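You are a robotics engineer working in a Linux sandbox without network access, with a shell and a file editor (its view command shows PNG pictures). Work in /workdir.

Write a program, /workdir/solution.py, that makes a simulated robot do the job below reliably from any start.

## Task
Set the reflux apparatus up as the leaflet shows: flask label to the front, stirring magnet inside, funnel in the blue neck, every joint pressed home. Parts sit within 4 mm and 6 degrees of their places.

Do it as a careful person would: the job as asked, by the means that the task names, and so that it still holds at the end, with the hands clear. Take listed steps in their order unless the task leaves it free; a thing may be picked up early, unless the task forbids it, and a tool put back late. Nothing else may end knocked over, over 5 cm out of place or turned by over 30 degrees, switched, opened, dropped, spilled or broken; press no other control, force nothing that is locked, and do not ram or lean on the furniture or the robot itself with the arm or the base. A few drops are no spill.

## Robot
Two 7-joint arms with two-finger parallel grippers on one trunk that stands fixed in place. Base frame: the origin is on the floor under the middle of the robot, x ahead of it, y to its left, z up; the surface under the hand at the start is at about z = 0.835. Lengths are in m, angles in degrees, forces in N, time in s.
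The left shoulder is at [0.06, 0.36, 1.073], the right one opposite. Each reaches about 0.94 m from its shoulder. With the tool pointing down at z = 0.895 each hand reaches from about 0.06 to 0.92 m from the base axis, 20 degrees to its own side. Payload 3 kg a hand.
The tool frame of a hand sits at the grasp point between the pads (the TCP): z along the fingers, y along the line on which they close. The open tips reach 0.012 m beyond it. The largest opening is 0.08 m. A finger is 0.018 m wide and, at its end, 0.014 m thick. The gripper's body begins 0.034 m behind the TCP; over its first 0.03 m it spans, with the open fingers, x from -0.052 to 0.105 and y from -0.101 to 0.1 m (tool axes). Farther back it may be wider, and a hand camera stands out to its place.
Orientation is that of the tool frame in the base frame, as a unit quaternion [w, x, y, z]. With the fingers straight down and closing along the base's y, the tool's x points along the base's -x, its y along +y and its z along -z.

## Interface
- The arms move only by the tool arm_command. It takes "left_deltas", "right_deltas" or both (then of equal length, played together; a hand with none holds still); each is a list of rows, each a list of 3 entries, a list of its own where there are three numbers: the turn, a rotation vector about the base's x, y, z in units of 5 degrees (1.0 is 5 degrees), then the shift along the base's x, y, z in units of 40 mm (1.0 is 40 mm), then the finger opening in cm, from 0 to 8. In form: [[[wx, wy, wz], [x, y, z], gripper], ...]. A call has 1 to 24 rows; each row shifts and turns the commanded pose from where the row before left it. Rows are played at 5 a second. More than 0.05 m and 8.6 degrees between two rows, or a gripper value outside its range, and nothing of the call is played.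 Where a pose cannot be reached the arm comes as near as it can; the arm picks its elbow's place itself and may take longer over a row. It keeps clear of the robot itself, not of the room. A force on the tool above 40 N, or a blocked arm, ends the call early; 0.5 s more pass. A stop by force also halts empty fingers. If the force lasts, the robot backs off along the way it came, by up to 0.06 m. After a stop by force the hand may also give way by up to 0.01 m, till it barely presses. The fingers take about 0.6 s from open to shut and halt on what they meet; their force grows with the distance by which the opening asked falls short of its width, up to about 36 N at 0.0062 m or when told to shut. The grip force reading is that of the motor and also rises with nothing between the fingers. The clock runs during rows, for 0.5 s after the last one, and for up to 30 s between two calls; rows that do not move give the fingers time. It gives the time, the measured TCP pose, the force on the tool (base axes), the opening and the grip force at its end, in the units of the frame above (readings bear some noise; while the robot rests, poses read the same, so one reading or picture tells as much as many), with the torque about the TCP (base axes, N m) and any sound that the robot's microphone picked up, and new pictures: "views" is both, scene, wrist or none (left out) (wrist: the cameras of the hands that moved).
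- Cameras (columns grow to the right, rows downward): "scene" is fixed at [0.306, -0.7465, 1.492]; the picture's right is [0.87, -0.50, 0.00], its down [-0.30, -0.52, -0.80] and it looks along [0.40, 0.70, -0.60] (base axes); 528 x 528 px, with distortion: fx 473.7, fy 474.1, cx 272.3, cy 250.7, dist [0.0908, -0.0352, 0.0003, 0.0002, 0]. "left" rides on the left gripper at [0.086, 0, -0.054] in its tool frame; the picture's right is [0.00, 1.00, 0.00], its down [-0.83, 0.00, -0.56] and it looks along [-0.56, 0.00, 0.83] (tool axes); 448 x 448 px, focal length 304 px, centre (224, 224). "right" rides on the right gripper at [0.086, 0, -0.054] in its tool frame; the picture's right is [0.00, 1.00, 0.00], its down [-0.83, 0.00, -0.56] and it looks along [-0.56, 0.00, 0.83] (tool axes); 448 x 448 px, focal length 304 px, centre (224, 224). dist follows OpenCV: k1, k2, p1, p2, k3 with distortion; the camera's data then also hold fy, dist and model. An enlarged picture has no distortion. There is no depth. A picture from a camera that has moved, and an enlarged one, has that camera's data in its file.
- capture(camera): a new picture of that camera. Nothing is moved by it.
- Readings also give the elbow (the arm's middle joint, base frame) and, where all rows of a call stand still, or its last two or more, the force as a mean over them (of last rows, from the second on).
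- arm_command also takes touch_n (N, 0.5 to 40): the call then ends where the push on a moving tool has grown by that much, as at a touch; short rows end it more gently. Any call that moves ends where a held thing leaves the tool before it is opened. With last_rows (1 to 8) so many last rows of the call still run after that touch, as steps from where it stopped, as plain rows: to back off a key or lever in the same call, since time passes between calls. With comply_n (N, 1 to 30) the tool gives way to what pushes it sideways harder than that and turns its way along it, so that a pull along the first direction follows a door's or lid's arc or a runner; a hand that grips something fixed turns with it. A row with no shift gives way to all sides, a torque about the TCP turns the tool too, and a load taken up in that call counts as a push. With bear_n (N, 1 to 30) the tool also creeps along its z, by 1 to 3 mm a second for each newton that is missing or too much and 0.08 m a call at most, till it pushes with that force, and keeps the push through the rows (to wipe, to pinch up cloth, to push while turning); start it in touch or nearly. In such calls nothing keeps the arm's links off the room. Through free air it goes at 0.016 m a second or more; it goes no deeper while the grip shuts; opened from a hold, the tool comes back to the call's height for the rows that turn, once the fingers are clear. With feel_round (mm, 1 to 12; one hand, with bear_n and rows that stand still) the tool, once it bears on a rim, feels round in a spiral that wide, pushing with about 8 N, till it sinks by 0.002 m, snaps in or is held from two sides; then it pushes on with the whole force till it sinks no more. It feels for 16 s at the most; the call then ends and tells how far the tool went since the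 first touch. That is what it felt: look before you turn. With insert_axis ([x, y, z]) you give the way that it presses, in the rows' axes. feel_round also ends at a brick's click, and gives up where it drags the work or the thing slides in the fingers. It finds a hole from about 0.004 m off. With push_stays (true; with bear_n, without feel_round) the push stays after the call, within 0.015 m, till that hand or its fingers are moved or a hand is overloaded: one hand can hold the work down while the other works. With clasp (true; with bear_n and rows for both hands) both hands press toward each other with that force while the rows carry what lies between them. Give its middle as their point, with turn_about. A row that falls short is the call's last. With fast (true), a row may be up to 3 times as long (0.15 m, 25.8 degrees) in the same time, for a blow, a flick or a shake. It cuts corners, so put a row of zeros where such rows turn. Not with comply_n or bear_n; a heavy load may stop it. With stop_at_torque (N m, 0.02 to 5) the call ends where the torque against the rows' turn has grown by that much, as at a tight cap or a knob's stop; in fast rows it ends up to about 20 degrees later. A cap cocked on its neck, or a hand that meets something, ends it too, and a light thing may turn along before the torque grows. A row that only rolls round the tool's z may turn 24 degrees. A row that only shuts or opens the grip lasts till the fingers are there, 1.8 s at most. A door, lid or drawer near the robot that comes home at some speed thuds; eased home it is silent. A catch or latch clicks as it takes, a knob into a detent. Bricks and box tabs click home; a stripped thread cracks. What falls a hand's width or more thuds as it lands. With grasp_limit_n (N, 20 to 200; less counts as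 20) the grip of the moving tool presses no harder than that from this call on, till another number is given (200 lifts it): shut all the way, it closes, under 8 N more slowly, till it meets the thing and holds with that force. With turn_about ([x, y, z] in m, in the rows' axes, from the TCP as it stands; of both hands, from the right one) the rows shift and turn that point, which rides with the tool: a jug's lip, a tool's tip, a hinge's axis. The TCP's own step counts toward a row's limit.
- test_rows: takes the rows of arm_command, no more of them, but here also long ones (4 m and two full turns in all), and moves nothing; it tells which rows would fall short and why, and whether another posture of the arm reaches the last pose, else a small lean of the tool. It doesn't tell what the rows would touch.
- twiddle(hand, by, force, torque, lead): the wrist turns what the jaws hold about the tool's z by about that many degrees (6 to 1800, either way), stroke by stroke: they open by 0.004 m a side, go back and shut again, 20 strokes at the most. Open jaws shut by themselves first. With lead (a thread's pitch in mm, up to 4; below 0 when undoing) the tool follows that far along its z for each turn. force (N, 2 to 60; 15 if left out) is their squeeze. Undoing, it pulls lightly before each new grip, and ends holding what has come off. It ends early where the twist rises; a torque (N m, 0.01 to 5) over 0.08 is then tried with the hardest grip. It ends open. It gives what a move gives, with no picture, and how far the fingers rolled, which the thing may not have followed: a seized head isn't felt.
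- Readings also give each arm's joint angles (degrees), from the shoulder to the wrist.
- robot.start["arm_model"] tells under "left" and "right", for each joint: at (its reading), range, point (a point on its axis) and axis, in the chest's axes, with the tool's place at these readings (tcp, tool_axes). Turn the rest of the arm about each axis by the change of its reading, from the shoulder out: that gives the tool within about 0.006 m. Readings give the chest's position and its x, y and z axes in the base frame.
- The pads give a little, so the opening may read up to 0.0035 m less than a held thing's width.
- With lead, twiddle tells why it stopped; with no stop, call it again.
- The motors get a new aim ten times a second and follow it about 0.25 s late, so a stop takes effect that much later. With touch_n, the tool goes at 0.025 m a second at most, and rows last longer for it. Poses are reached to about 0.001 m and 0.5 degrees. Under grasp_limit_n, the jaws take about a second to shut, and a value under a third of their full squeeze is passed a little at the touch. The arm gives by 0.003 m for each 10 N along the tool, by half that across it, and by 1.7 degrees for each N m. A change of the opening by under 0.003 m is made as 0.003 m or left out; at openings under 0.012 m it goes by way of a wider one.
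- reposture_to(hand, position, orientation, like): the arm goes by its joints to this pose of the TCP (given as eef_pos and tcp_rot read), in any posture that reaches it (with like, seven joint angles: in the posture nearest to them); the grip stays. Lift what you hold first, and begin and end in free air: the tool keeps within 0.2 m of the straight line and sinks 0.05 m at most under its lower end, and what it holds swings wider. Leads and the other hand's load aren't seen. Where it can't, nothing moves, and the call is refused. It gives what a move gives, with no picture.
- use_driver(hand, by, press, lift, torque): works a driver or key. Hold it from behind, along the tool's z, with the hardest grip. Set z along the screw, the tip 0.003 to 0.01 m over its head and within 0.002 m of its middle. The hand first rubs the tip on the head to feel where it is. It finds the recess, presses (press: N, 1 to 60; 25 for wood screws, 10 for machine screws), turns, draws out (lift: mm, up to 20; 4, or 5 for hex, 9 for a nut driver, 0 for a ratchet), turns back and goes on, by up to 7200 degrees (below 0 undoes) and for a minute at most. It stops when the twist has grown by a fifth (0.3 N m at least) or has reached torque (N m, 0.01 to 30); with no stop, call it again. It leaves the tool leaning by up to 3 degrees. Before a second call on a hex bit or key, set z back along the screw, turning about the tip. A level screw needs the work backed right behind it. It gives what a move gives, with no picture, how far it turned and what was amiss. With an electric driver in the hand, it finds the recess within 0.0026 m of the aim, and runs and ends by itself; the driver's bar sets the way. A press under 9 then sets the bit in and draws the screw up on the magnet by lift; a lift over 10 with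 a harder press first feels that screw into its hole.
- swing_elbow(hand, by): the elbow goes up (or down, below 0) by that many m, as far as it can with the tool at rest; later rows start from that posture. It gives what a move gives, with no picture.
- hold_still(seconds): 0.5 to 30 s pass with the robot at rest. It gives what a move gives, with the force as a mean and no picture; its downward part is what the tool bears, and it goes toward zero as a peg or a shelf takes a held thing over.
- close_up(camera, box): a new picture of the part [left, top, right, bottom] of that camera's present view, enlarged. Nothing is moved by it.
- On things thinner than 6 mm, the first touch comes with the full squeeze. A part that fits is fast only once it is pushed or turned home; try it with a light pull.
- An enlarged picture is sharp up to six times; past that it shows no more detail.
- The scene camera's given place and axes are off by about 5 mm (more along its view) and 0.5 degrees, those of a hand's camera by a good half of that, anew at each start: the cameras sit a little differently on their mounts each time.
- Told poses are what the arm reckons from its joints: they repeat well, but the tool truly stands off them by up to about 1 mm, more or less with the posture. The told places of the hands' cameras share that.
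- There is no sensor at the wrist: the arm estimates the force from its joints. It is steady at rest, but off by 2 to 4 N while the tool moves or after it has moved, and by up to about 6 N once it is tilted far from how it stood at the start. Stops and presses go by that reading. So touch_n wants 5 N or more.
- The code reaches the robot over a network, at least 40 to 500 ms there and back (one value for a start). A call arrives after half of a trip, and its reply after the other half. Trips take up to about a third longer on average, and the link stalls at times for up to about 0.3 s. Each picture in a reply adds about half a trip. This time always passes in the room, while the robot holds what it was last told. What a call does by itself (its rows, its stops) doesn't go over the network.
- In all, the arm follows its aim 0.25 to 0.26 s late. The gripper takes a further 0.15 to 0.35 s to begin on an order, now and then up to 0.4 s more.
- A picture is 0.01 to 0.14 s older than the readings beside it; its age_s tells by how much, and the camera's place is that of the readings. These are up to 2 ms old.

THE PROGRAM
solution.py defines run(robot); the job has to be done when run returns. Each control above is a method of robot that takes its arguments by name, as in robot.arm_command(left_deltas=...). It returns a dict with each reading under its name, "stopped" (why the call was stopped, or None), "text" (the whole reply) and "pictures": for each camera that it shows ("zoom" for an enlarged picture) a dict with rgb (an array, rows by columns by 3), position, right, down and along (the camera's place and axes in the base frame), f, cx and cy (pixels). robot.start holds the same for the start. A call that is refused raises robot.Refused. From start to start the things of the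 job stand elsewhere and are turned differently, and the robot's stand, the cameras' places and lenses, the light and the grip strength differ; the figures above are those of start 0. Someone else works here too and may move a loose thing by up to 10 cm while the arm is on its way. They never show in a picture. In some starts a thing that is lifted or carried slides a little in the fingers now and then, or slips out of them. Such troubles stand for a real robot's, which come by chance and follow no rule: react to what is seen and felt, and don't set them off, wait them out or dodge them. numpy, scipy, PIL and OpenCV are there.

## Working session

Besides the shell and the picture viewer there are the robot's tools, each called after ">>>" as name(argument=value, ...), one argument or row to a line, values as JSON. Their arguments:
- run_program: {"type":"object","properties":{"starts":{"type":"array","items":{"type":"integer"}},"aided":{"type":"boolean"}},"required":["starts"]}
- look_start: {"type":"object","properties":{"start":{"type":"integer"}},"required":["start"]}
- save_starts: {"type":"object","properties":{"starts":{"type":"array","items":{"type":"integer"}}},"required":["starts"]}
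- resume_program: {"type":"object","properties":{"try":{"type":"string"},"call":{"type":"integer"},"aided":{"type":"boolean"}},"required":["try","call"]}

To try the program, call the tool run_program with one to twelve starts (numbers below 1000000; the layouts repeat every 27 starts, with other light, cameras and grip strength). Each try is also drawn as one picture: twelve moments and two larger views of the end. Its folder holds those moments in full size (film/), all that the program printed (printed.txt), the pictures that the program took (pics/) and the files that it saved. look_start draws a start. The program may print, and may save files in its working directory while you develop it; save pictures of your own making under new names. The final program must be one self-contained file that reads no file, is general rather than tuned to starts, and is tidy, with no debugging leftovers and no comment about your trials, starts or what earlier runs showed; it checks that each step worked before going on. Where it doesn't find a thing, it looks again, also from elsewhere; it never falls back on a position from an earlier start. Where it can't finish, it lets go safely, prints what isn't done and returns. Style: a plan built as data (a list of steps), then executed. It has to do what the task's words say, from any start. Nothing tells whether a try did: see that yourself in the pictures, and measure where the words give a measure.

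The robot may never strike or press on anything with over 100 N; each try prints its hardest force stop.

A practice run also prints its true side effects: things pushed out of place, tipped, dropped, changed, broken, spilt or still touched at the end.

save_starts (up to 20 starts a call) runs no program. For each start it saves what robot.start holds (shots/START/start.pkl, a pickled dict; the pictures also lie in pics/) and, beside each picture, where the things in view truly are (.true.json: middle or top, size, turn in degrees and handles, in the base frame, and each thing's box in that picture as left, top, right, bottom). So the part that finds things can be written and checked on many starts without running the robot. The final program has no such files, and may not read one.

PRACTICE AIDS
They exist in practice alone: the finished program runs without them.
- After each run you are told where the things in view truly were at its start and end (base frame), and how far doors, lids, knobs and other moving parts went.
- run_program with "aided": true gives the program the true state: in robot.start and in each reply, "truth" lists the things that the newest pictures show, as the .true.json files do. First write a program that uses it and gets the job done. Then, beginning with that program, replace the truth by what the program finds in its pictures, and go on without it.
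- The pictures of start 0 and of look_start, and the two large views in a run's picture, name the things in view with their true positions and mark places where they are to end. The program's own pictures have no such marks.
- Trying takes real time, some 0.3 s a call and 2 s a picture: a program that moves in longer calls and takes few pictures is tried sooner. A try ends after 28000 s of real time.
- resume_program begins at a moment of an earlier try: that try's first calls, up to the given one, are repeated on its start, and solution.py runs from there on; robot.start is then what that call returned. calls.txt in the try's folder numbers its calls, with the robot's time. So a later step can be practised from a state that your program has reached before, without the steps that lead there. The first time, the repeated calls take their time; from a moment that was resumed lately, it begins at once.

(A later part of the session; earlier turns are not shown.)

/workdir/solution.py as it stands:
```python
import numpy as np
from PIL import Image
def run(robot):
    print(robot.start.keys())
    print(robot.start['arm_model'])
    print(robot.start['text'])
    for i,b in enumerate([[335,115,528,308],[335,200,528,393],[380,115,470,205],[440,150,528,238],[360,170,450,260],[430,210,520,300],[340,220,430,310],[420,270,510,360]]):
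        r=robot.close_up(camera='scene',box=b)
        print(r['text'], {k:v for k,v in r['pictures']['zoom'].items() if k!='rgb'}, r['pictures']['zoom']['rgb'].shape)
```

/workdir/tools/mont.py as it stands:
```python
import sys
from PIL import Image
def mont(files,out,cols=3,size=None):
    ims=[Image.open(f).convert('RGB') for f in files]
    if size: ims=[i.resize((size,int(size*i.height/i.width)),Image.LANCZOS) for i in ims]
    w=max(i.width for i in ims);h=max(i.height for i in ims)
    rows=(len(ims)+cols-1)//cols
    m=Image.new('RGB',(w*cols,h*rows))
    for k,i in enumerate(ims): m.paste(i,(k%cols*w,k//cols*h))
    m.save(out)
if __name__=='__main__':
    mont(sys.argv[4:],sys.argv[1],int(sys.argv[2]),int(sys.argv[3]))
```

View /tmp/m.png

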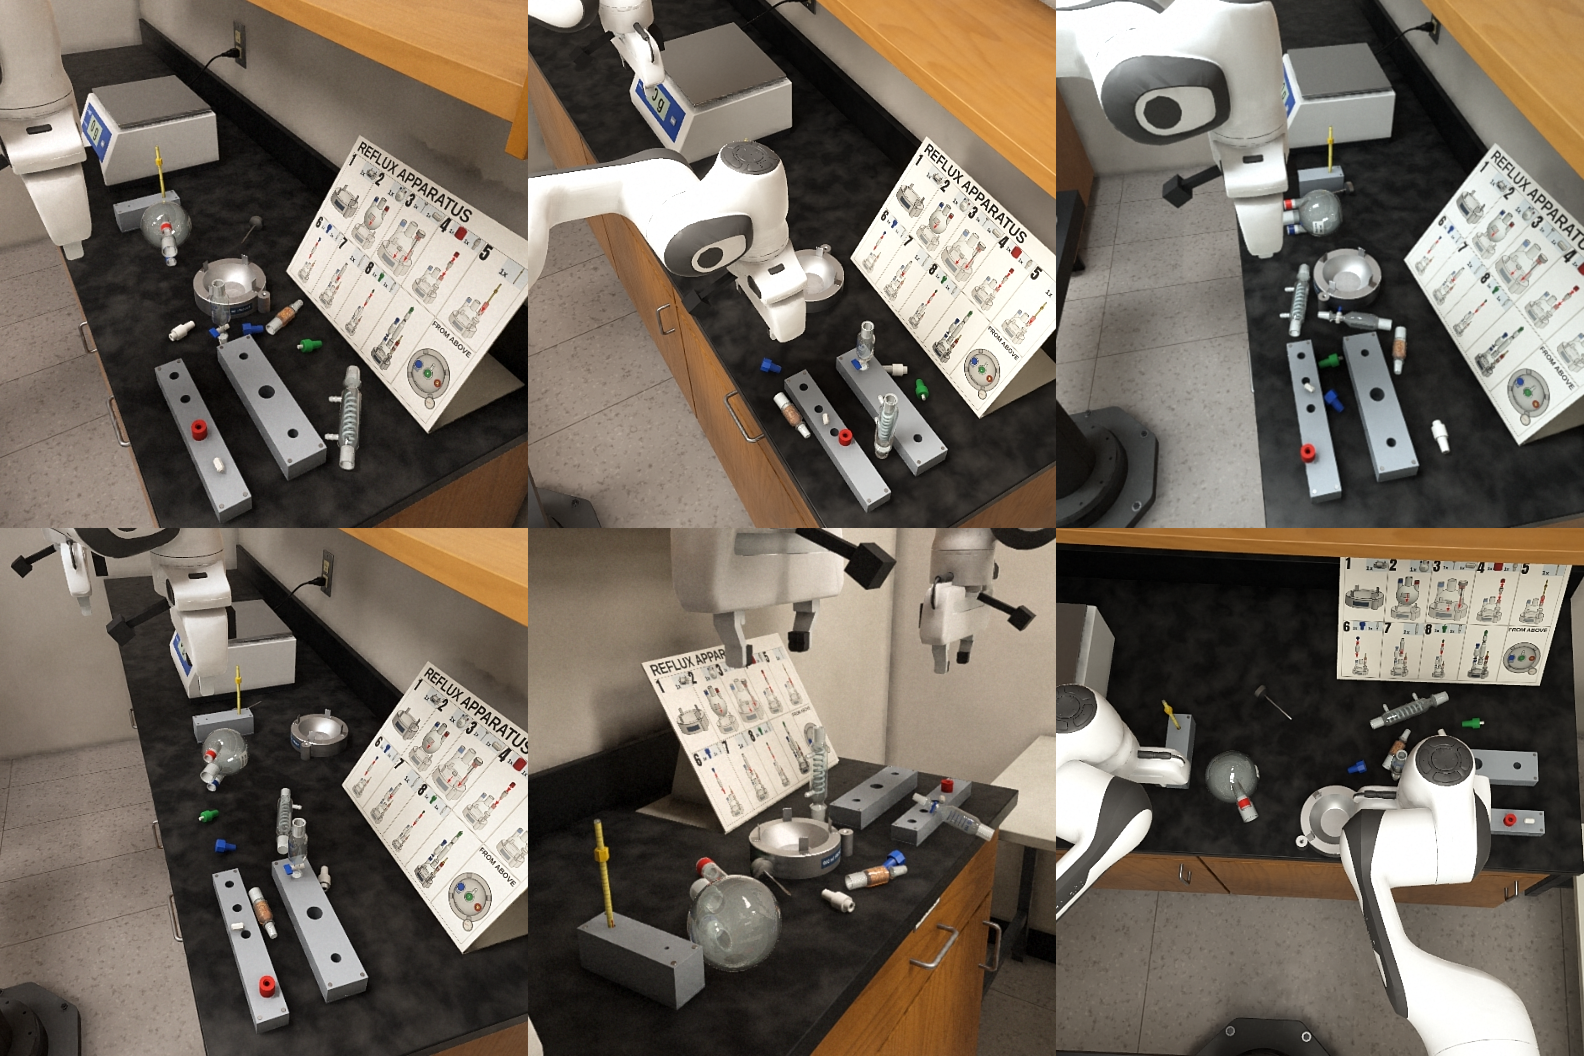

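```bash
cd /workdir; cat > tools/tab.py <<'E'
import json,glob,pickle,collections
T=collections.defaultdict(dict)
for s in range(27):
    for f in glob.glob(f'shots/{s}/pics/*.true.json'):
        for t in json.load(open(f))['things']:
            T[t['name']][s]=t
for n in T:
    print(n)
    for s,t in T[n].items(): print('  ',s,t['centre'],t['size'],'yaw',t['yaw'],'tilt',t['tilt'],t['foot_top_z'],{k:v for k,v in t.items() if k not in('name','centre','size','yaw','tilt','foot_top_z','box')} or '')
E
python3 tools/tab.py; python3 tools/mont.py /tmp/m.png 4 400 shots/{7,8,9,10,11,12,13,14,15,16,17,18}/pics/000_scene.png
```

```text
heating block
   0 [0.813, -0.082, 0.864] [0.131, 0.135, 0.058] yaw -76.0 tilt 0 [0.835, 0.893] 
   1 [0.792, -0.078, 0.864] [0.131, 0.135, 0.058] yaw -13.0 tilt 0 [0.835, 0.893] 
   2 [0.766, -0.129, 0.864] [0.131, 0.135, 0.058] yaw 83.0 tilt 0 [0.835, 0.893] 
   3 [0.795, -0.07, 0.864] [0.131, 0.135, 0.058] yaw -90.0 tilt 0 [0.835, 0.893] 
   4 [0.944, 0.099, 0.864] [0.131, 0.135, 0.058] yaw -88.0 tilt 0 [0.835, 0.893] 
   5 [0.743, -0.03, 0.864] [0.131, 0.135, 0.058] yaw -90.0 tilt 0 [0.835, 0.893] 
   6 [0.609, -0.167, 0.864] [0.131, 0.135, 0.058] yaw 175.0 tilt 0 [0.835, 0.893] 
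   7 [0.743, -0.03, 0.864] [0.131, 0.135, 0.058] yaw -90.0 tilt 0 [0.835, 0.893] 
   8 [0.683, -0.011, 0.864] [0.131, 0.135, 0.058] yaw -152.0 tilt 0 [0.835, 0.893] 
   9 [0.799, -0.06, 0.864] [0.131, 0.135, 0.058] yaw -179.0 tilt 0 [0.835, 0.893] 
   10 [0.823, -0.092, 0.864] [0.131, 0.135, 0.058] yaw 93.0 tilt 0 [0.835, 0.893] 
   11 [0.644, -0.056, 0.864] [0.131, 0.135, 0.058] yaw -175.0 tilt 0 [0.835, 0.893] 
   12 [0.811, -0.207, 0.864] [0.131, 0.135, 0.058] yaw -131.0 tilt 0 [0.835, 0.893] 
   13 [0.887, 0.113, 0.864] [0.131, 0.135, 0.058] yaw 95.0 tilt 0 [0.835, 0.893] 
   14 [0.807, -0.021, 0.864] [0.131, 0.135, 0.058] yaw -118.0 tilt 0 [0.835, 0.893] 
   15 [0.661, -0.177, 0.864] [0.131, 0.135, 0.058] yaw 108.0 tilt 0 [0.835, 0.893] 
   16 [0.787, -0.068, 0.864] [0.131, 0.135, 0.058] yaw 167.0 tilt 0 [0.835, 0.893] 
   17 [0.777, -0.047, 0.864] [0.131, 0.135, 0.058] yaw 57.0 tilt 0 [0.835, 0.893] 
   18 [0.577, -0.244, 0.864] [0.131, 0.135, 0.058] yaw 106.0 tilt 0 [0.835, 0.893] 
   19 [0.787, -0.058, 0.864] [0.131, 0.135, 0.058] yaw 23.0 tilt 0 [0.835, 0.893] 
stirring magnet
   0 [0.625, -0.39, 0.868] [0.019, 0.01, 0.01] yaw -90.0 tilt 0 [0.863, 0.873] 
   1 [0.626, -0.415, 0.868] [0.019, 0.01, 0.01] yaw -90.0 tilt 0 [0.863, 0.873] 
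   2 [0.624, -0.415, 0.868] [0.019, 0.01, 0.01] yaw -116.0 tilt 0 [0.863, 0.873] 
   3 [0.679, -0.307, 0.868] [0.019, 0.01, 0.01] yaw 132.0 tilt 0 [0.863, 0.873] 
   4 [0.616, -0.377, 0.868] [0.019, 0.01, 0.01] yaw -9.0 tilt 0 [0.863, 0.873] 
   5 [0.614, -0.293, 0.868] [0.019, 0.01, 0.01] yaw -69.0 tilt 0 [0.863, 0.873] 
   6 [0.625, -0.54, 0.868] [0.019, 0.01, 0.01] yaw -90.0 tilt 0 [0.863, 0.873] 
   7 [0.625, -0.39, 0.868] [0.019, 0.01, 0.01] yaw -90.0 tilt 0 [0.863, 0.873] 
   8 [0.675, -0.39, 0.868] [0.019, 0.01, 0.01] yaw -90.0 tilt 0 [0.863, 0.873] 
   9 [0.625, -0.44, 0.868] [0.019, 0.01, 0.01] yaw -90.0 tilt 0 [0.863, 0.873] 
   10 [0.632, -0.421, 0.868] [0.019, 0.01, 0.01] yaw -172.0 tilt 0 [0.863, 0.873] 
   11 [0.625, -0.39, 0.868] [0.019, 0.01, 0.01] yaw -90.0 tilt 0 [0.863, 0.873] 
   12 [0.625, -0.54, 0.868] [0.019, 0.01, 0.01] yaw -90.0 tilt 0 [0.863, 0.873] 
   13 [0.625, -0.39, 0.868] [0.019, 0.01, 0.01] yaw -90.0 tilt 0 [0.863, 0.873] 
   14 [0.625, -0.44, 0.868] [0.019, 0.01, 0.01] yaw -90.0 tilt 0 [0.863, 0.873] 
   15 [0.625, -0.54, 0.868] [0.019, 0.01, 0.01] yaw -90.0 tilt 0 [0.863, 0.873] 
   16 [0.636, -0.458, 0.868] [0.019, 0.01, 0.01] yaw 127.0 tilt 0 [0.863, 0.873] 
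   17 [0.614, -0.401, 0.868] [0.019, 0.01, 0.01] yaw -65.0 tilt 0 [0.863, 0.873] 
   18 [0.575, -0.59, 0.868] [0.019, 0.01, 0.01] yaw -90.0 tilt 0 [0.863, 0.873] 
   19 [0.625, -0.39, 0.868] [0.019, 0.01, 0.01] yaw -90.0 tilt 0 [0.863, 0.873] 
dial thermometer
   0 [0.787, 0.189, 0.852] [0.032, 0.032, 0.094] yaw 51.0 tilt 92 [0.835, 0.87] 
   1 [0.905, 0.073, 0.852] [0.032, 0.032, 0.094] yaw 133.0 tilt 92 [0.835, 0.87] 
   2 [0.839, 0.244, 0.852] [0.032, 0.032, 0.094] yaw 55.0 tilt 92 [0.835, 0.87] 
   3 [0.827, 0.21, 0.852] [0.032, 0.032, 0.094] yaw 105.0 tilt 92 [0.835, 0.87] 
   4 [0.818, 0.274, 0.852] [0.032, 0.032, 0.094] yaw -64.0 tilt 92 [0.835, 0.87] 
   5 [0.712, 0.074, 0.852] [0.032, 0.032, 0.094] yaw 60.0 tilt 92 [0.835, 0.87] 
   6 [0.847, -0.034, 0.852] [0.032, 0.032, 0.094] yaw 139.0 tilt 92 [0.835, 0.87] 
   7 [0.898, 0.124, 0.852] [0.032, 0.032, 0.094] yaw -63.0 tilt 92 [0.835, 0.87] 
   8 [0.655, 0.252, 0.852] [0.032, 0.032, 0.094] yaw -23.0 tilt 92 [0.835, 0.87] 
   9 [0.605, -0.055, 0.852] [0.032, 0.032, 0.094] yaw 129.0 tilt 92 [0.835, 0.87] 
   10 [0.853, 0.25, 0.852] [0.032, 0.032, 0.094] yaw -163.0 tilt 92 [0.835, 0.87] 
   11 [0.586, 0.139, 0.852] [0.032, 0.032, 0.094] yaw -137.0 tilt 92 [0.835, 0.87] 
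   12 [0.901, -0.045, 0.852] [0.032, 0.032, 0.094] yaw -19.0 tilt 92 [0.835, 0.87] 
   13 [0.768, 0.377, 0.852] [0.032, 0.032, 0.094] yaw 79.0 tilt 92 [0.835, 0.87] 
   14 [0.788, 0.204, 0.852] [0.032, 0.032, 0.094] yaw 115.0 tilt 92 [0.835, 0.87] 
   15 [0.833, -0.262, 0.845] [0.032, 0.032, 0.094] yaw -180.0 tilt 80 [0.815, 0.874] 
   16 [0.602, 0.23, 0.852] [0.032, 0.032, 0.094] yaw -129.0 tilt 92 [0.835, 0.87] 
   17 [0.71, 0.36, 0.852] [0.032, 0.032, 0.094] yaw 63.0 tilt 92 [0.835, 0.87] 
   18 [0.618, 0.183, 0.852] [0.032, 0.032, 0.094] yaw -84.0 tilt 92 [0.835, 0.87] 
   19 [0.797, 0.098, 0.852] [0.032, 0.032, 0.094] yaw -88.0 tilt 92 [0.835, 0.87] 
three-neck flask
   0 [0.619, 0.145, 0.884] [0.1, 0.1, 0.135] yaw 91.0 tilt 92 [0.832, 0.937] 
   1 [0.736, 0.113, 0.884] [0.1, 0.1, 0.135] yaw -105.0 tilt 92 [0.832, 0.937] 
   2 [0.693, 0.05, 0.884] [0.1, 0.1, 0.135] yaw -173.0 tilt 92 [0.832, 0.937] 
   3 [0.751, 0.104, 0.884] [0.1, 0.1, 0.135] yaw 179.0 tilt 92 [0.832, 0.937] 
   4 [0.689, 0.032, 0.884] [0.1, 0.1, 0.135] yaw -128.0 tilt 92 [0.832, 0.937] 
   5 [0.685, 0.214, 0.884] [0.1, 0.1, 0.135] yaw -26.0 tilt 92 [0.832, 0.937] 
   6 [0.658, 0.024, 0.884] [0.1, 0.1, 0.135] yaw -152.0 tilt 92 [0.832, 0.937] 
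   7 [0.697, 0.14, 0.884] [0.1, 0.1, 0.135] yaw -25.0 tilt 92 [0.832, 0.937] 
   8 [0.792, 0.178, 0.902] [0.1, 0.1, 0.135] yaw -118.0 tilt 0 [0.835, 0.97] 
   9 [0.697, 0.115, 0.884] [0.1, 0.1, 0.135] yaw -133.0 tilt 92 [0.832, 0.937] 
   10 [0.793, 0.061, 0.884] [0.1, 0.1, 0.135] yaw -18.0 tilt 92 [0.832, 0.937] 
   11 [0.722, 0.175, 0.902] [0.1, 0.1, 0.135] yaw -62.0 tilt 0 [0.835, 0.97] 
   12 [0.642, -0.036, 0.884] [0.1, 0.1, 0.135] yaw -80.0 tilt 92 [0.832, 0.937] 
   13 [0.67, 0.226, 0.884] [0.1, 0.1, 0.135] yaw 131.0 tilt 92 [0.832, 0.937] 
   14 [0.692, 0.146, 0.884] [0.1, 0.1, 0.135] yaw -175.0 tilt 92 [0.832, 0.937] 
   15 [0.643, 0.029, 0.902] [0.1, 0.1, 0.135] yaw -49.0 tilt 0 [0.835, 0.97] 
   16 [0.715, 0.149, 0.902] [0.1, 0.1, 0.135] yaw -95.0 tilt 0 [0.835, 0.97] 
   17 [0.679, 0.164, 0.884] [0.1, 0.1, 0.135] yaw -5.0 tilt 92 [0.832, 0.937] 
   18 [0.592, -0.038, 0.902] [0.1, 0.1, 0.135] yaw -96.0 tilt 0 [0.835, 0.97] 
   19 [0.648, 0.168, 0.884] [0.1, 0.1, 0.135] yaw -8.0 tilt 92 [0.832, 0.937] 
thermometer adaptor
   0 [0.652, 0.049, 0.845] [0.019, 0.019, 0.047] yaw 61.0 tilt 90 [0.835, 0.854] 
   1 [0.674, -0.134, 0.845] [0.019, 0.019, 0.047] yaw 19.0 tilt 90 [0.835, 0.854] 
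   2 [0.79, -0.381, 0.845] [0.019, 0.019, 0.047] yaw 147.0 tilt 90 [0.835, 0.854] 
   3 [0.87, -0.416, 0.845] [0.019, 0.019, 0.047] yaw -93.0 tilt 90 [0.835, 0.854] 
   4 [0.785, -0.313, 0.845] [0.019, 0.019, 0.047] yaw 66.0 tilt 90 [0.835, 0.854] 
   5 [0.622, 0.061, 0.845] [0.019, 0.019, 0.047] yaw -14.0 tilt 90 [0.835, 0.854] 
   6 [0.79, -0.383, 0.845] [0.019, 0.019, 0.047] yaw 24.0 tilt 90 [0.835, 0.854] 
   7 [0.625, -0.118, 0.845] [0.019, 0.019, 0.047] yaw -86.0 tilt 90 [0.835, 0.854] 
   8 [0.835, -0.341, 0.845] [0.019, 0.019, 0.047] yaw 64.0 tilt 90 [0.835, 0.854] 
   9 [0.821, -0.181, 0.845] [0.019, 0.019, 0.047] yaw 81.0 tilt 90 [0.835, 0.854] 
   10 [0.584, -0.435, 0.845] [0.019, 0.019, 0.047] yaw -128.0 tilt 90 [0.835, 0.854] 
   11 [0.699, 0.055, 0.845] [0.019, 0.019, 0.047] yaw 61.0 tilt 90 [0.835, 0.854] 
   12 [0.657, -0.143, 0.845] [0.019, 0.019, 0.047] yaw -179.0 tilt 90 [0.835, 0.854] 
   13 [0.811, -0.139, 0.845] [0.019, 0.019, 0.047] yaw -117.0 tilt 90 [0.831, 0.858] 
   14 [0.578, -0.454, 0.845] [0.019, 0.019, 0.047] yaw -29.0 tilt 90 [0.835, 0.854] 
   15 [0.796, -0.356, 0.845] [0.019, 0.019, 0.047] yaw -61.0 tilt 90 [0.835, 0.854] 
   16 [0.671, 0.015, 0.845] [0.019, 0.019, 0.047] yaw -94.0 tilt 90 [0.835, 0.854] 
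   17 [0.827, -0.356, 0.845] [0.019, 0.019, 0.047] yaw -18.0 tilt 90 [0.835, 0.854] 
   18 [0.795, -0.46, 0.845] [0.019, 0.019, 0.047] yaw -66.0 tilt 90 [0.835, 0.854] 
   19 [0.678, -0.297, 0.845] [0.019, 0.019, 0.047] yaw -116.0 tilt 90 [0.835, 0.854] 
rubber sleeve
   0 [0.628, -0.342, 0.872] [0.019, 0.019, 0.018] yaw -89.0 tilt 0 [0.863, 0.881] 
   1 [0.622, -0.356, 0.872] [0.019, 0.019, 0.018] yaw -97.0 tilt 0 [0.863, 0.881] 
   2 [0.632, -0.461, 0.872] [0.019, 0.019, 0.018] yaw -11.0 tilt 0 [0.863, 0.881] 
   3 [0.659, -0.413, 0.872] [0.019, 0.019, 0.018] yaw 150.0 tilt 0 [0.863, 0.881] 
   4 [0.629, -0.482, 0.872] [0.019, 0.019, 0.018] yaw -9.0 tilt 0 [0.863, 0.881] 
   5 [0.625, -0.348, 0.872] [0.019, 0.019, 0.018] yaw -114.0 tilt 0 [0.863, 0.881] 
   6 [0.623, -0.502, 0.872] [0.019, 0.019, 0.018] yaw -90.0 tilt 0 [0.863, 0.881] 
   7 [0.621, -0.333, 0.872] [0.019, 0.019, 0.018] yaw -98.0 tilt 0 [0.863, 0.881] 
   8 [0.678, -0.302, 0.872] [0.019, 0.019, 0.018] yaw -106.0 tilt 0 [0.863, 0.881] 
   9 [0.616, -0.382, 0.872] [0.019, 0.019, 0.018] yaw -79.0 tilt 0 [0.863, 0.881] 
   10 [0.625, -0.294, 0.872] [0.019, 0.019, 0.018] yaw -59.0 tilt 0 [0.863, 0.881] 
   11 [0.62, -0.309, 0.872] [0.019, 0.019, 0.018] yaw -77.0 tilt 0 [0.863, 0.881] 
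   12 [0.614, -0.492, 0.872] [0.019, 0.019, 0.018] yaw -85.0 tilt 0 [0.863, 0.881] 
   13 [0.638, -0.327, 0.872] [0.019, 0.019, 0.018] yaw -92.0 tilt 0 [0.863, 0.881] 
   14 [0.673, -0.384, 0.845] [0.019, 0.019, 0.018] yaw 81.0 tilt 90 [0.831, 0.858] 
   15 [0.623, -0.494, 0.872] [0.019, 0.019, 0.018] yaw -75.0 tilt 0 [0.863, 0.881] 
   16 [0.614, -0.413, 0.872] [0.019, 0.019, 0.018] yaw -87.0 tilt 0 [0.863, 0.881] 
   17 [0.617, -0.319, 0.872] [0.019, 0.019, 0.018] yaw 27.0 tilt 0 [0.863, 0.881] 
   18 [0.566, -0.544, 0.872] [0.019, 0.019, 0.018] yaw -85.0 tilt 0 [0.863, 0.881] 
   19 [0.615, -0.35, 0.872] [0.019, 0.019, 0.018] yaw -85.0 tilt 0 [0.863, 0.881] 
stem thermometer
   0 [0.776, 0.301, 0.925] [0.012, 0.014, 0.173] yaw -90.0 tilt 1 [0.839, 1.012] 
   1 [0.776, 0.251, 0.925] [0.012, 0.014, 0.173] yaw -90.0 tilt 1 [0.839, 1.012] 
   2 [0.776, 0.151, 0.925] [0.012, 0.014, 0.173] yaw -90.0 tilt 1 [0.839, 1.012] 
   3 [0.826, 0.251, 0.925] [0.012, 0.014, 0.173] yaw -90.0 tilt 1 [0.839, 1.012] 
   4 [0.776, 0.201, 0.925] [0.012, 0.014, 0.173] yaw -90.0 tilt 1 [0.839, 1.012] 
   5 [0.776, 0.301, 0.925] [0.012, 0.014, 0.173] yaw -90.0 tilt 1 [0.839, 1.012] 
   6 [0.776, 0.151, 0.925] [0.012, 0.014, 0.173] yaw -90.0 tilt 1 [0.839, 1.012] 
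   7 [0.776, 0.301, 0.925] [0.012, 0.014, 0.173] yaw -90.0 tilt 1 [0.839, 1.012] 
   8 [0.826, 0.301, 0.925] [0.012, 0.014, 0.173] yaw -90.0 tilt 1 [0.839, 1.012] 
   9 [0.776, 0.251, 0.925] [0.012, 0.014, 0.173] yaw -90.0 tilt 1 [0.839, 1.012] 
   10 [0.776, 0.251, 0.925] [0.012, 0.014, 0.173] yaw -90.0 tilt 1 [0.839, 1.012] 
   11 [0.776, 0.301, 0.925] [0.012, 0.014, 0.173] yaw -90.0 tilt 1 [0.839, 1.012] 
   12 [0.776, 0.151, 0.925] [0.012, 0.014, 0.173] yaw -90.0 tilt 1 [0.839, 1.012] 
   13 [0.776, 0.301, 0.925] [0.012, 0.014, 0.173] yaw -90.0 tilt 1 [0.839, 1.012] 
   14 [0.776, 0.251, 0.925] [0.012, 0.014, 0.173] yaw -90.0 tilt 1 [0.839, 1.012] 
   15 [0.776, 0.151, 0.925] [0.012, 0.014, 0.173] yaw -90.0 tilt 1 [0.839, 1.012] 
   16 [0.776, 0.251, 0.925] [0.012, 0.014, 0.173] yaw -90.0 tilt 1 [0.839, 1.012] 
   17 [0.776, 0.301, 0.925] [0.012, 0.014, 0.173] yaw -90.0 tilt 1 [0.839, 1.012] 
   18 [0.726, 0.101, 0.925] [0.012, 0.014, 0.173] yaw -90.0 tilt 1 [0.839, 1.012] 
   19 [0.776, 0.301, 0.925] [0.012, 0.014, 0.173] yaw -90.0 tilt 1 [0.839, 1.012] 
dropping funnel
   0 [0.733, -0.21, 0.917] [0.03, 0.035, 0.139] yaw -90.0 tilt 0 [0.848, 0.987] 
   1 [0.725, -0.192, 0.904] [0.03, 0.035, 0.139] yaw -80.0 tilt 0 [0.835, 0.974] 
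   2 [0.733, -0.36, 0.917] [0.03, 0.035, 0.139] yaw -90.0 tilt 0 [0.848, 0.987] 
   3 [0.788, -0.17, 0.849] [0.03, 0.035, 0.139] yaw 68.0 tilt 90 [0.832, 0.867] 
   4 [0.733, -0.31, 0.917] [0.03, 0.035, 0.139] yaw -90.0 tilt 0 [0.848, 0.987] 
   5 [0.58, -0.249, 0.862] [0.03, 0.035, 0.139] yaw 49.0 tilt 108 [0.821, 0.902] 
   6 [0.711, -0.285, 0.904] [0.03, 0.035, 0.139] yaw 82.0 tilt 0 [0.835, 0.974] 
   7 [0.739, -0.136, 0.85] [0.03, 0.035, 0.139] yaw -107.0 tilt 90 [0.833, 0.868] 
   8 [0.789, -0.137, 0.849] [0.03, 0.035, 0.139] yaw -61.0 tilt 90 [0.832, 0.867] 
   9 [0.738, -0.188, 0.849] [0.03, 0.035, 0.139] yaw 75.0 tilt 90 [0.832, 0.867] 
   10 [0.737, -0.202, 0.849] [0.03, 0.035, 0.139] yaw -82.0 tilt 90 [0.832, 0.867] 
   11 [0.733, -0.21, 0.917] [0.03, 0.035, 0.139] yaw -90.0 tilt 0 [0.848, 0.987] 
   12 [0.679, -0.476, 0.849] [0.03, 0.035, 0.139] yaw 11.0 tilt 90 [0.832, 0.867] 
   13 [0.75, -0.139, 0.85] [0.03, 0.035, 0.139] yaw 71.0 tilt 90 [0.833, 0.868] 
   14 [0.773, -0.145, 0.849] [0.03, 0.035, 0.139] yaw 49.0 tilt 90 [0.832, 0.867] 
   15 [0.733, -0.36, 0.917] [0.03, 0.035, 0.139] yaw -90.0 tilt 0 [0.848, 0.987] 
   16 [0.738, -0.365, 0.903] [0.03, 0.035, 0.139] yaw 80.0 tilt 27 [0.834, 0.973] 
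   17 [0.733, -0.21, 0.917] [0.03, 0.035, 0.139] yaw -90.0 tilt 0 [0.848, 0.987] 
   18 [0.683, -0.41, 0.917] [0.03, 0.035, 0.139] yaw -90.0 tilt 0 [0.848, 0.987] 
   19 [0.733, -0.21, 0.917] [0.03, 0.035, 0.139] yaw -90.0 tilt 0 [0.848, 0.987] 
funnel stopper
   0 [0.685, -0.137, 0.845] [0.024, 0.024, 0.035] yaw 171.0 tilt 73 [0.827, 0.864] 
   1 [0.783, -0.193, 0.847] [0.024, 0.024, 0.035] yaw 74.0 tilt 91 [0.833, 0.861] 
   2 [0.602, -0.265, 0.845] [0.024, 0.024, 0.035] yaw -72.0 tilt 73 [0.827, 0.864] 
   3 [0.717, -0.328, 0.845] [0.024, 0.024, 0.035] yaw -175.0 tilt 74 [0.825, 0.866] 
   4 [0.643, -0.188, 0.845] [0.024, 0.024, 0.035] yaw -42.0 tilt 73 [0.827, 0.864] 
   5 [0.606, -0.07, 0.846] [0.024, 0.024, 0.035] yaw -7.0 tilt 73 [0.825, 0.866] 
   6 [0.722, -0.206, 0.845] [0.024, 0.024, 0.035] yaw 138.0 tilt 73 [0.827, 0.864] 
   7 [0.782, -0.225, 0.845] [0.024, 0.024, 0.035] yaw -88.0 tilt 73 [0.827, 0.864] 
   8 [0.856, -0.061, 0.845] [0.024, 0.024, 0.035] yaw 79.0 tilt 73 [0.827, 0.864] 
   9 [0.66, -0.393, 0.846] [0.024, 0.024, 0.035] yaw 134.0 tilt 74 [0.828, 0.863] 
   10 [0.569, -0.227, 0.845] [0.024, 0.024, 0.035] yaw 157.0 tilt 73 [0.827, 0.864] 
   11 [0.677, -0.226, 0.847] [0.024, 0.024, 0.035] yaw 105.0 tilt 91 [0.833, 0.861] 
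   12 [0.834, -0.554, 0.845] [0.024, 0.024, 0.035] yaw -32.0 tilt 73 [0.827, 0.864] 
   13 [0.587, -0.028, 0.845] [0.024, 0.024, 0.035] yaw -161.0 tilt 73 [0.827, 0.864] 
   14 [0.631, -0.11, 0.845] [0.024, 0.024, 0.035] yaw -172.0 tilt 73 [0.827, 0.864] 
   15 [0.925, -0.537, 0.845] [0.024, 0.024, 0.035] yaw 71.0 tilt 73 [0.827, 0.864] 
   16 [0.66, -0.338, 0.845] [0.024, 0.024, 0.035] yaw -72.0 tilt 73 [0.827, 0.864] 
   17 [0.652, -0.011, 0.845] [0.024, 0.024, 0.035] yaw 56.0 tilt 73 [0.827, 0.864] 
   18 [0.707, -0.335, 0.845] [0.024, 0.024, 0.035] yaw -49.0 tilt 73 [0.827, 0.864] 
   19 [0.811, -0.334, 0.845] [0.024, 0.024, 0.035] yaw -120.0 tilt 73 [0.827, 0.864] 
coil condenser
   0 [0.588, -0.153, 0.848] [0.03, 0.048, 0.167] yaw -55.0 tilt 90 [0.83, 0.867] 
   1 [0.826, -0.413, 0.848] [0.03, 0.048, 0.167] yaw 142.0 tilt 90 [0.83, 0.867] 
   2 [0.683, -0.49, 0.918] [0.03, 0.048, 0.167] yaw -11.0 tilt 0 [0.835, 1.002] 
   3 [0.685, -0.098, 0.848] [0.03, 0.048, 0.167] yaw 164.0 tilt 90 [0.83, 0.867] 
   4 [0.777, -0.158, 0.848] [0.03, 0.048, 0.167] yaw -21.0 tilt 90 [0.83, 0.867] 
   5 [0.782, -0.152, 0.918] [0.03, 0.048, 0.167] yaw -8.0 tilt 0 [0.835, 1.002] 
   6 [0.858, -0.305, 0.848] [0.03, 0.048, 0.167] yaw 25.0 tilt 90 [0.83, 0.867] 
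   7 [0.857, -0.19, 0.848] [0.03, 0.048, 0.167] yaw -179.0 tilt 90 [0.83, 0.867] 
   8 [0.613, -0.326, 0.848] [0.03, 0.048, 0.167] yaw -176.0 tilt 90 [0.83, 0.867] 
   9 [0.835, -0.457, 0.848] [0.03, 0.048, 0.167] yaw -57.0 tilt 90 [0.83, 0.867] 
   10 [0.821, -0.313, 0.848] [0.03, 0.048, 0.167] yaw 148.0 tilt 90 [0.83, 0.867] 
   11 [0.823, 0.0, 0.848] [0.03, 0.048, 0.167] yaw 36.0 tilt 90 [0.83, 0.867] 
   12 [0.601, -0.241, 0.848] [0.03, 0.048, 0.167] yaw -102.0 tilt 90 [0.83, 0.867] 
   13 [0.579, -0.144, 0.848] [0.03, 0.048, 0.167] yaw -7.0 tilt 90 [0.83, 0.867] 
   14 [0.564, -0.2, 0.848] [0.03, 0.048, 0.167] yaw 119.0 tilt 90 [0.83, 0.867] 
   15 [0.812, -0.08, 0.848] [0.03, 0.048, 0.167] yaw 174.0 tilt 90 [0.83, 0.867] 
   16 [0.589, -0.13, 0.848] [0.03, 0.048, 0.167] yaw -161.0 tilt 90 [0.83, 0.867] 
   17 [0.68, -0.274, 0.848] [0.03, 0.048, 0.167] yaw 0.0 tilt 90 [0.83, 0.867] 
   18 [0.792, -0.252, 0.848] [0.03, 0.048, 0.167] yaw 150.0 tilt 90 [0.83, 0.867] 
   19 [0.561, -0.152, 0.848] [0.03, 0.048, 0.167] yaw -178.0 tilt 90 [0.83, 0.867] 
drying tube
   0 [0.797, -0.362, 0.847] [0.024, 0.024, 0.091] yaw -81.0 tilt 90 [0.835, 0.859] 
   1 [0.851, -0.189, 0.847] [0.024, 0.024, 0.091] yaw -66.0 tilt 90 [0.831, 0.863] 
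   2 [0.585, -0.371, 0.847] [0.024, 0.024, 0.091] yaw -87.0 tilt 90 [0.835, 0.859] 
   3 [0.852, -0.253, 0.847] [0.024, 0.024, 0.091] yaw -111.0 tilt 90 [0.835, 0.859] 
   4 [0.665, -0.35, 0.847] [0.024, 0.024, 0.091] yaw -87.0 tilt 90 [0.835, 0.859] 
   5 [0.605, -0.023, 0.847] [0.024, 0.024, 0.091] yaw -33.0 tilt 90 [0.833, 0.861] 
   6 [0.767, -0.287, 0.847] [0.024, 0.024, 0.091] yaw -28.0 tilt 90 [0.835, 0.859] 
   7 [0.684, -0.4, 0.847] [0.024, 0.024, 0.091] yaw 97.0 tilt 90 [0.835, 0.859] 
   8 [0.72, -0.14, 0.847] [0.024, 0.024, 0.091] yaw -18.0 tilt 90 [0.833, 0.861] 
   9 [0.782, -0.389, 0.847] [0.024, 0.024, 0.091] yaw -91.0 tilt 90 [0.835, 0.859] 
   10 [0.629, -0.167, 0.847] [0.024, 0.024, 0.091] yaw -37.0 tilt 90 [0.835, 0.859] 
   11 [0.824, -0.36, 0.847] [0.024, 0.024, 0.091] yaw 134.0 tilt 90 [0.835, 0.859] 
   12 [0.822, -0.332, 0.847] [0.024, 0.024, 0.091] yaw 27.0 tilt 90 [0.835, 0.859] 
   13 [0.806, -0.392, 0.847] [0.024, 0.024, 0.091] yaw -111.0 tilt 90 [0.835, 0.859] 
   14 [0.681, -0.324, 0.847] [0.024, 0.024, 0.091] yaw 3.0 tilt 90 [0.834, 0.86] 
   15 [0.665, -0.393, 0.847] [0.024, 0.024, 0.091] yaw -84.0 tilt 90 [0.835, 0.859] 
   16 [0.803, -0.188, 0.847] [0.024, 0.024, 0.091] yaw 1.0 tilt 90 [0.833, 0.861] 
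   17 [0.781, -0.396, 0.847] [0.024, 0.024, 0.091] yaw 86.0 tilt 90 [0.835, 0.859] 
   18 [0.721, -0.246, 0.847] [0.024, 0.024, 0.091] yaw -179.0 tilt 90 [0.835, 0.859] 
   19 [0.832, -0.249, 0.847] [0.024, 0.024, 0.091] yaw -9.0 tilt 90 [0.835, 0.859] 
vented bung
   0 [0.622, 0.016, 0.845] [0.021, 0.021, 0.043] yaw 96.0 tilt 77 [0.83, 0.86] 
   1 [0.852, -0.27, 0.845] [0.021, 0.021, 0.043] yaw -5.0 tilt 77 [0.83, 0.86] 
   2 [0.807, -0.44, 0.845] [0.021, 0.021, 0.043] yaw 63.0 tilt 77 [0.83, 0.86] 
   3 [0.726, -0.251, 0.845] [0.021, 0.021, 0.043] yaw -142.0 tilt 77 [0.829, 0.862] 
   4 [0.631, -0.096, 0.845] [0.021, 0.021, 0.043] yaw 25.0 tilt 77 [0.83, 0.86] 
   5 [0.816, 0.089, 0.845] [0.021, 0.021, 0.043] yaw 126.0 tilt 77 [0.83, 0.86] 
   6 [0.83, -0.439, 0.845] [0.021, 0.021, 0.043] yaw 92.0 tilt 77 [0.83, 0.86] 
   7 [0.604, -0.077, 0.845] [0.021, 0.021, 0.043] yaw 46.0 tilt 77 [0.83, 0.86] 
   8 [0.683, -0.137, 0.845] [0.021, 0.021, 0.043] yaw -78.0 tilt 77 [0.83, 0.86] 
   9 [0.843, -0.313, 0.845] [0.021, 0.021, 0.043] yaw -7.0 tilt 77 [0.83, 0.86] 
   10 [0.698, -0.1, 0.845] [0.021, 0.021, 0.043] yaw 174.0 tilt 77 [0.83, 0.86] 
   11 [0.827, -0.311, 0.845] [0.021, 0.021, 0.043] yaw 1.0 tilt 77 [0.83, 0.86] 
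   12 [0.751, -0.064, 0.845] [0.021, 0.021, 0.043] yaw -129.0 tilt 77 [0.83, 0.86] 
   13 [0.815, -0.301, 0.845] [0.021, 0.021, 0.043] yaw -82.0 tilt 77 [0.83, 0.86] 
   14 [0.705, -0.149, 0.845] [0.021, 0.021, 0.043] yaw 136.0 tilt 77 [0.83, 0.86] 
   15 [0.822, -0.473, 0.845] [0.021, 0.021, 0.043] yaw -124.0 tilt 77 [0.83, 0.86] 
   16 [0.615, 0.021, 0.845] [0.021, 0.021, 0.043] yaw 9.0 tilt 77 [0.83, 0.86] 
   17 [0.611, 0.054, 0.845] [0.021, 0.021, 0.043] yaw 142.0 tilt 77 [0.83, 0.86] 
   18 [0.784, -0.394, 0.845] [0.021, 0.021, 0.043] yaw 49.0 tilt 77 [0.83, 0.86] 
   19 [0.58, 0.038, 0.845] [0.021, 0.021, 0.043] yaw 166.0 tilt 77 [0.83, 0.86] 
bench balance tare keyTraceback (most recent call last):
  File "/workdir/tools/tab.py", line 9, in <module>
    for s,t in T[n].items(): print('  ',s,t['centre'],t['size'],'yaw',t['yaw'],'tilt',t['tilt'],t['foot_top_z'],{k:v for k,v in t.items() if k not in('name','centre','size','yaw','tilt','foot_top_z','box')} or '')
                                                      ~^^^^^^^^
KeyError: 'size'
```

View /tmp/m.png

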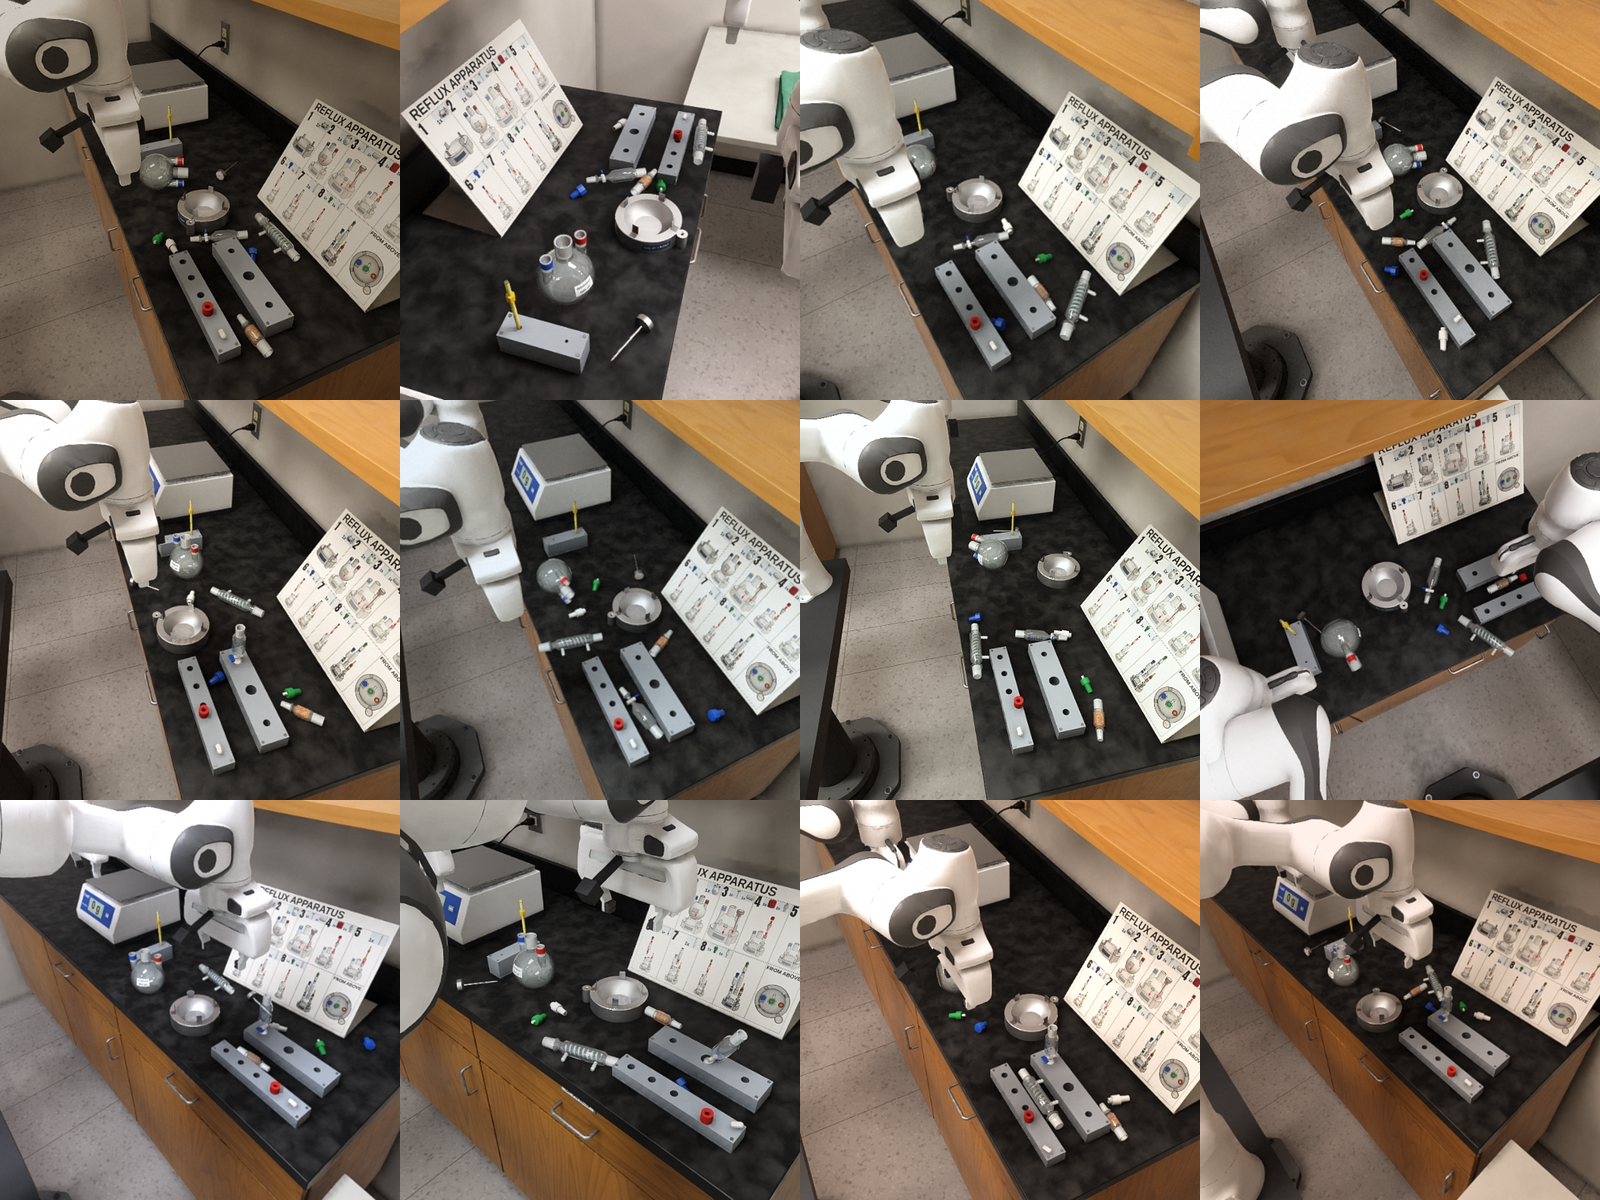

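```bash
cd /workdir; cat > tools/base.py <<'E'
import numpy as np
from scipy.spatial.transform import Rotation as Rot
def Rq(q): return Rot.from_quat([q[1],q[2],q[3],q[0]]).as_matrix()
def rv(v): return Rot.from_rotvec(np.radians(v)).as_matrix()
DOWN=np.diag([-1.,1,-1])
class Bot:
    def __init__(s,robot):
        s.r=robot; s.st=robot.start; s.g={'left':8.,'right':8.}
    def pose(s,h): return np.array(s.st[h+'_eef_pos']),Rq(s.st[h+'_tcp_rot'])
    def rows(s,h,p,R,g=None,step=0.04,ang=8,frm=None):
        p0,R0=frm or s.pose(h)
        if R is None: R=R0
        w=np.degrees(Rot.from_matrix(R@R0.T).as_rotvec()); d=np.array(p)-p0
        n=int(max(1,np.ceil(np.linalg.norm(d)/step),np.ceil(np.linalg.norm(w)/ang)))
        if g is not None: s.g[h]=g
        return [[list(map(float,w/n/5)),list(map(float,d/n/0.04)),float(s.g[h])] for _ in range(n)]
    def play(s,h,rows,**k):
        for i in range(0,len(rows),24):
            s.st=s.r.arm_command(**{h+'_deltas':rows[i:i+24]},**k)
            if s.st['stopped']: print('STOP',s.st['stopped']); break
        return s.st
    def go(s,h,p,R=None,g=None,step=0.04,ang=8,**k):
        return s.play(h,s.rows(h,p,R,g,step,ang),**k)
E
cat > /tmp/p.py <<'E'
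def run(robot):
    b=Bot(robot)
    r=b.go('right',[0.74,-0.25,1.17],rv([0,-25,0])@DOWN,g=8,views='both')
    print(r['text'])
    for x in (60,170,280):
        for y in (60,170,280):
            robot.close_up(camera='right',box=[x,y,x+120,y+120])
E
cat tools/base.py /tmp/p.py > solution.py
```

```text
(no output)
```

>>> run_program(
  starts=[0],
  aided=true,
)

```text
start 0: the program ran to its end; ended at 3 s after 10 calls; force stops 0; side effects: none; picture: runs/003_start0/film.png
truly, at the start (base frame, m): heating block middle [0.813, -0.082, 0.864], turned -76.0 degrees; stirring magnet middle [0.625, -0.39, 0.868], turned -90.0 degrees; dial thermometer middle [0.787, 0.189, 0.852], turned 51.0 degrees; three-neck flask middle [0.619, 0.145, 0.884], turned 91.0 degrees; thermometer adaptor middle [0.652, 0.049, 0.845], turned 61.0 degrees; rubber sleeve middle [0.628, -0.342, 0.872], turned -89.0 degrees; stem thermometer middle [0.776, 0.301, 0.925], turned -90.0 degrees; dropping funnel middle [0.733, -0.21, 0.917], turned -90.0 degrees; funnel stopper middle [0.685, -0.137, 0.845], turned 171.0 degrees; coil condenser middle [0.588, -0.153, 0.848], turned -55.0 degrees; drying tube middle [0.797, -0.362, 0.847], turned -81.0 degrees; vented bung middle [0.622, 0.016, 0.845], turned 96.0 degrees
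truly, at the end (base frame, m): heating block middle [0.813, -0.082, 0.864], turned -76.0 degrees; stirring magnet middle [0.625, -0.39, 0.868], turned -90.0 degrees; dial thermometer middle [0.787, 0.189, 0.852], turned 51.0 degrees; three-neck flask middle [0.619, 0.145, 0.884], turned 91.0 degrees; thermometer adaptor middle [0.652, 0.049, 0.845], turned 61.0 degrees; rubber sleeve middle [0.628, -0.342, 0.872], turned -89.0 degrees; stem thermometer middle [0.776, 0.301, 0.925], turned -90.0 degrees; dropping funnel middle [0.733, -0.21, 0.917], turned -90.0 degrees; funnel stopper middle [0.685, -0.137, 0.845], turned 171.0 degrees; coil condenser middle [0.588, -0.153, 0.848], turned -55.0 degrees; drying tube middle [0.797, -0.362, 0.847], turned -81.0 degrees; vented bung middle [0.622, 0.016, 0.845], turned 96.0 degrees; leaflet middle [1.021, -0.221, 0.968], turned -93.0 degrees; bench balance tare key middle [0.703, 0.521, 0.939], slid to -0.0 (shut 0.0, open 0.002)
truly, parts that move: bench balance tare key slides from 0 (shut) to 2 (open) mm: -0 at the start, -0 to -0 on the way, -0 at the end
time: 1.7
left_eef_pos: [0.5095, 0.2398, 1.0991]
left_tcp_rot: [0.0, -0.001, 1.0, 0.0]
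left_ft_force: [-0.1, 0.1, 0.2]
left_moment: [-0.05, 0.03, -0.02]
left_grip_width: 0.0799
left_finger_force: 0.1
left_joint angles: [6.7, -15.5, 7.7, 131.3, 2.3, 64.1, 13.2]
left_elbow: [0.0529, 0.3501, 1.3989]
right_eef_pos: [0.7399, -0.2503, 1.1697]
right_tcp_rot: [0.215, 0.002, 0.977, 0.0]
right_ft_force: [1.6, -0.1, -0.2]
right_moment: [-0.1, 0.33, 0.04]
right_grip_width: 0.0799
right_finger_force: 0.1
right_joint angles: [10.0, 9.5, -0.1, 99.9, -5.8, 46.4, 13.2]
right_elbow: [0.191, -0.337, 1.371]
right joints allow a turn about the tool's z of: [110.0, -220.0]
chest position: [0.0002, -0.0001, 1.0728]
chest axes: [[1.0, 0.0, -0.0001], [0.0, 1.0, 0.0001], [0.0001, -0.0001, 1.0]]
```

```bash
cd /workdir; ls runs/003_start0/pics; python3 - <<'E'
from PIL import Image
import glob
fs=sorted(glob.glob('runs/003_start0/pics/*zoom.png'))
m=Image.new('RGB',(448*3,448*3))
for k,f in enumerate(fs): m.paste(Image.open(f),(k//3*448,k%3*448))
m.rotate(180).save('/tmp/m.png')
E
```

```text
000_left.json
000_left.png
000_right.json
000_right.png
000_scene.json
000_scene.png
001_right.json
001_right.png
001_scene.json
001_scene.png
002_zoom.json
002_zoom.png
003_zoom.json
003_zoom.png
004_zoom.json
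004_zoom.png
005_zoom.json
005_zoom.png
006_zoom.json
006_zoom.png
007_zoom.json
007_zoom.png
008_zoom.json
008_zoom.png
009_zoom.json
009_zoom.png
010_zoom.json
010_zoom.png
```

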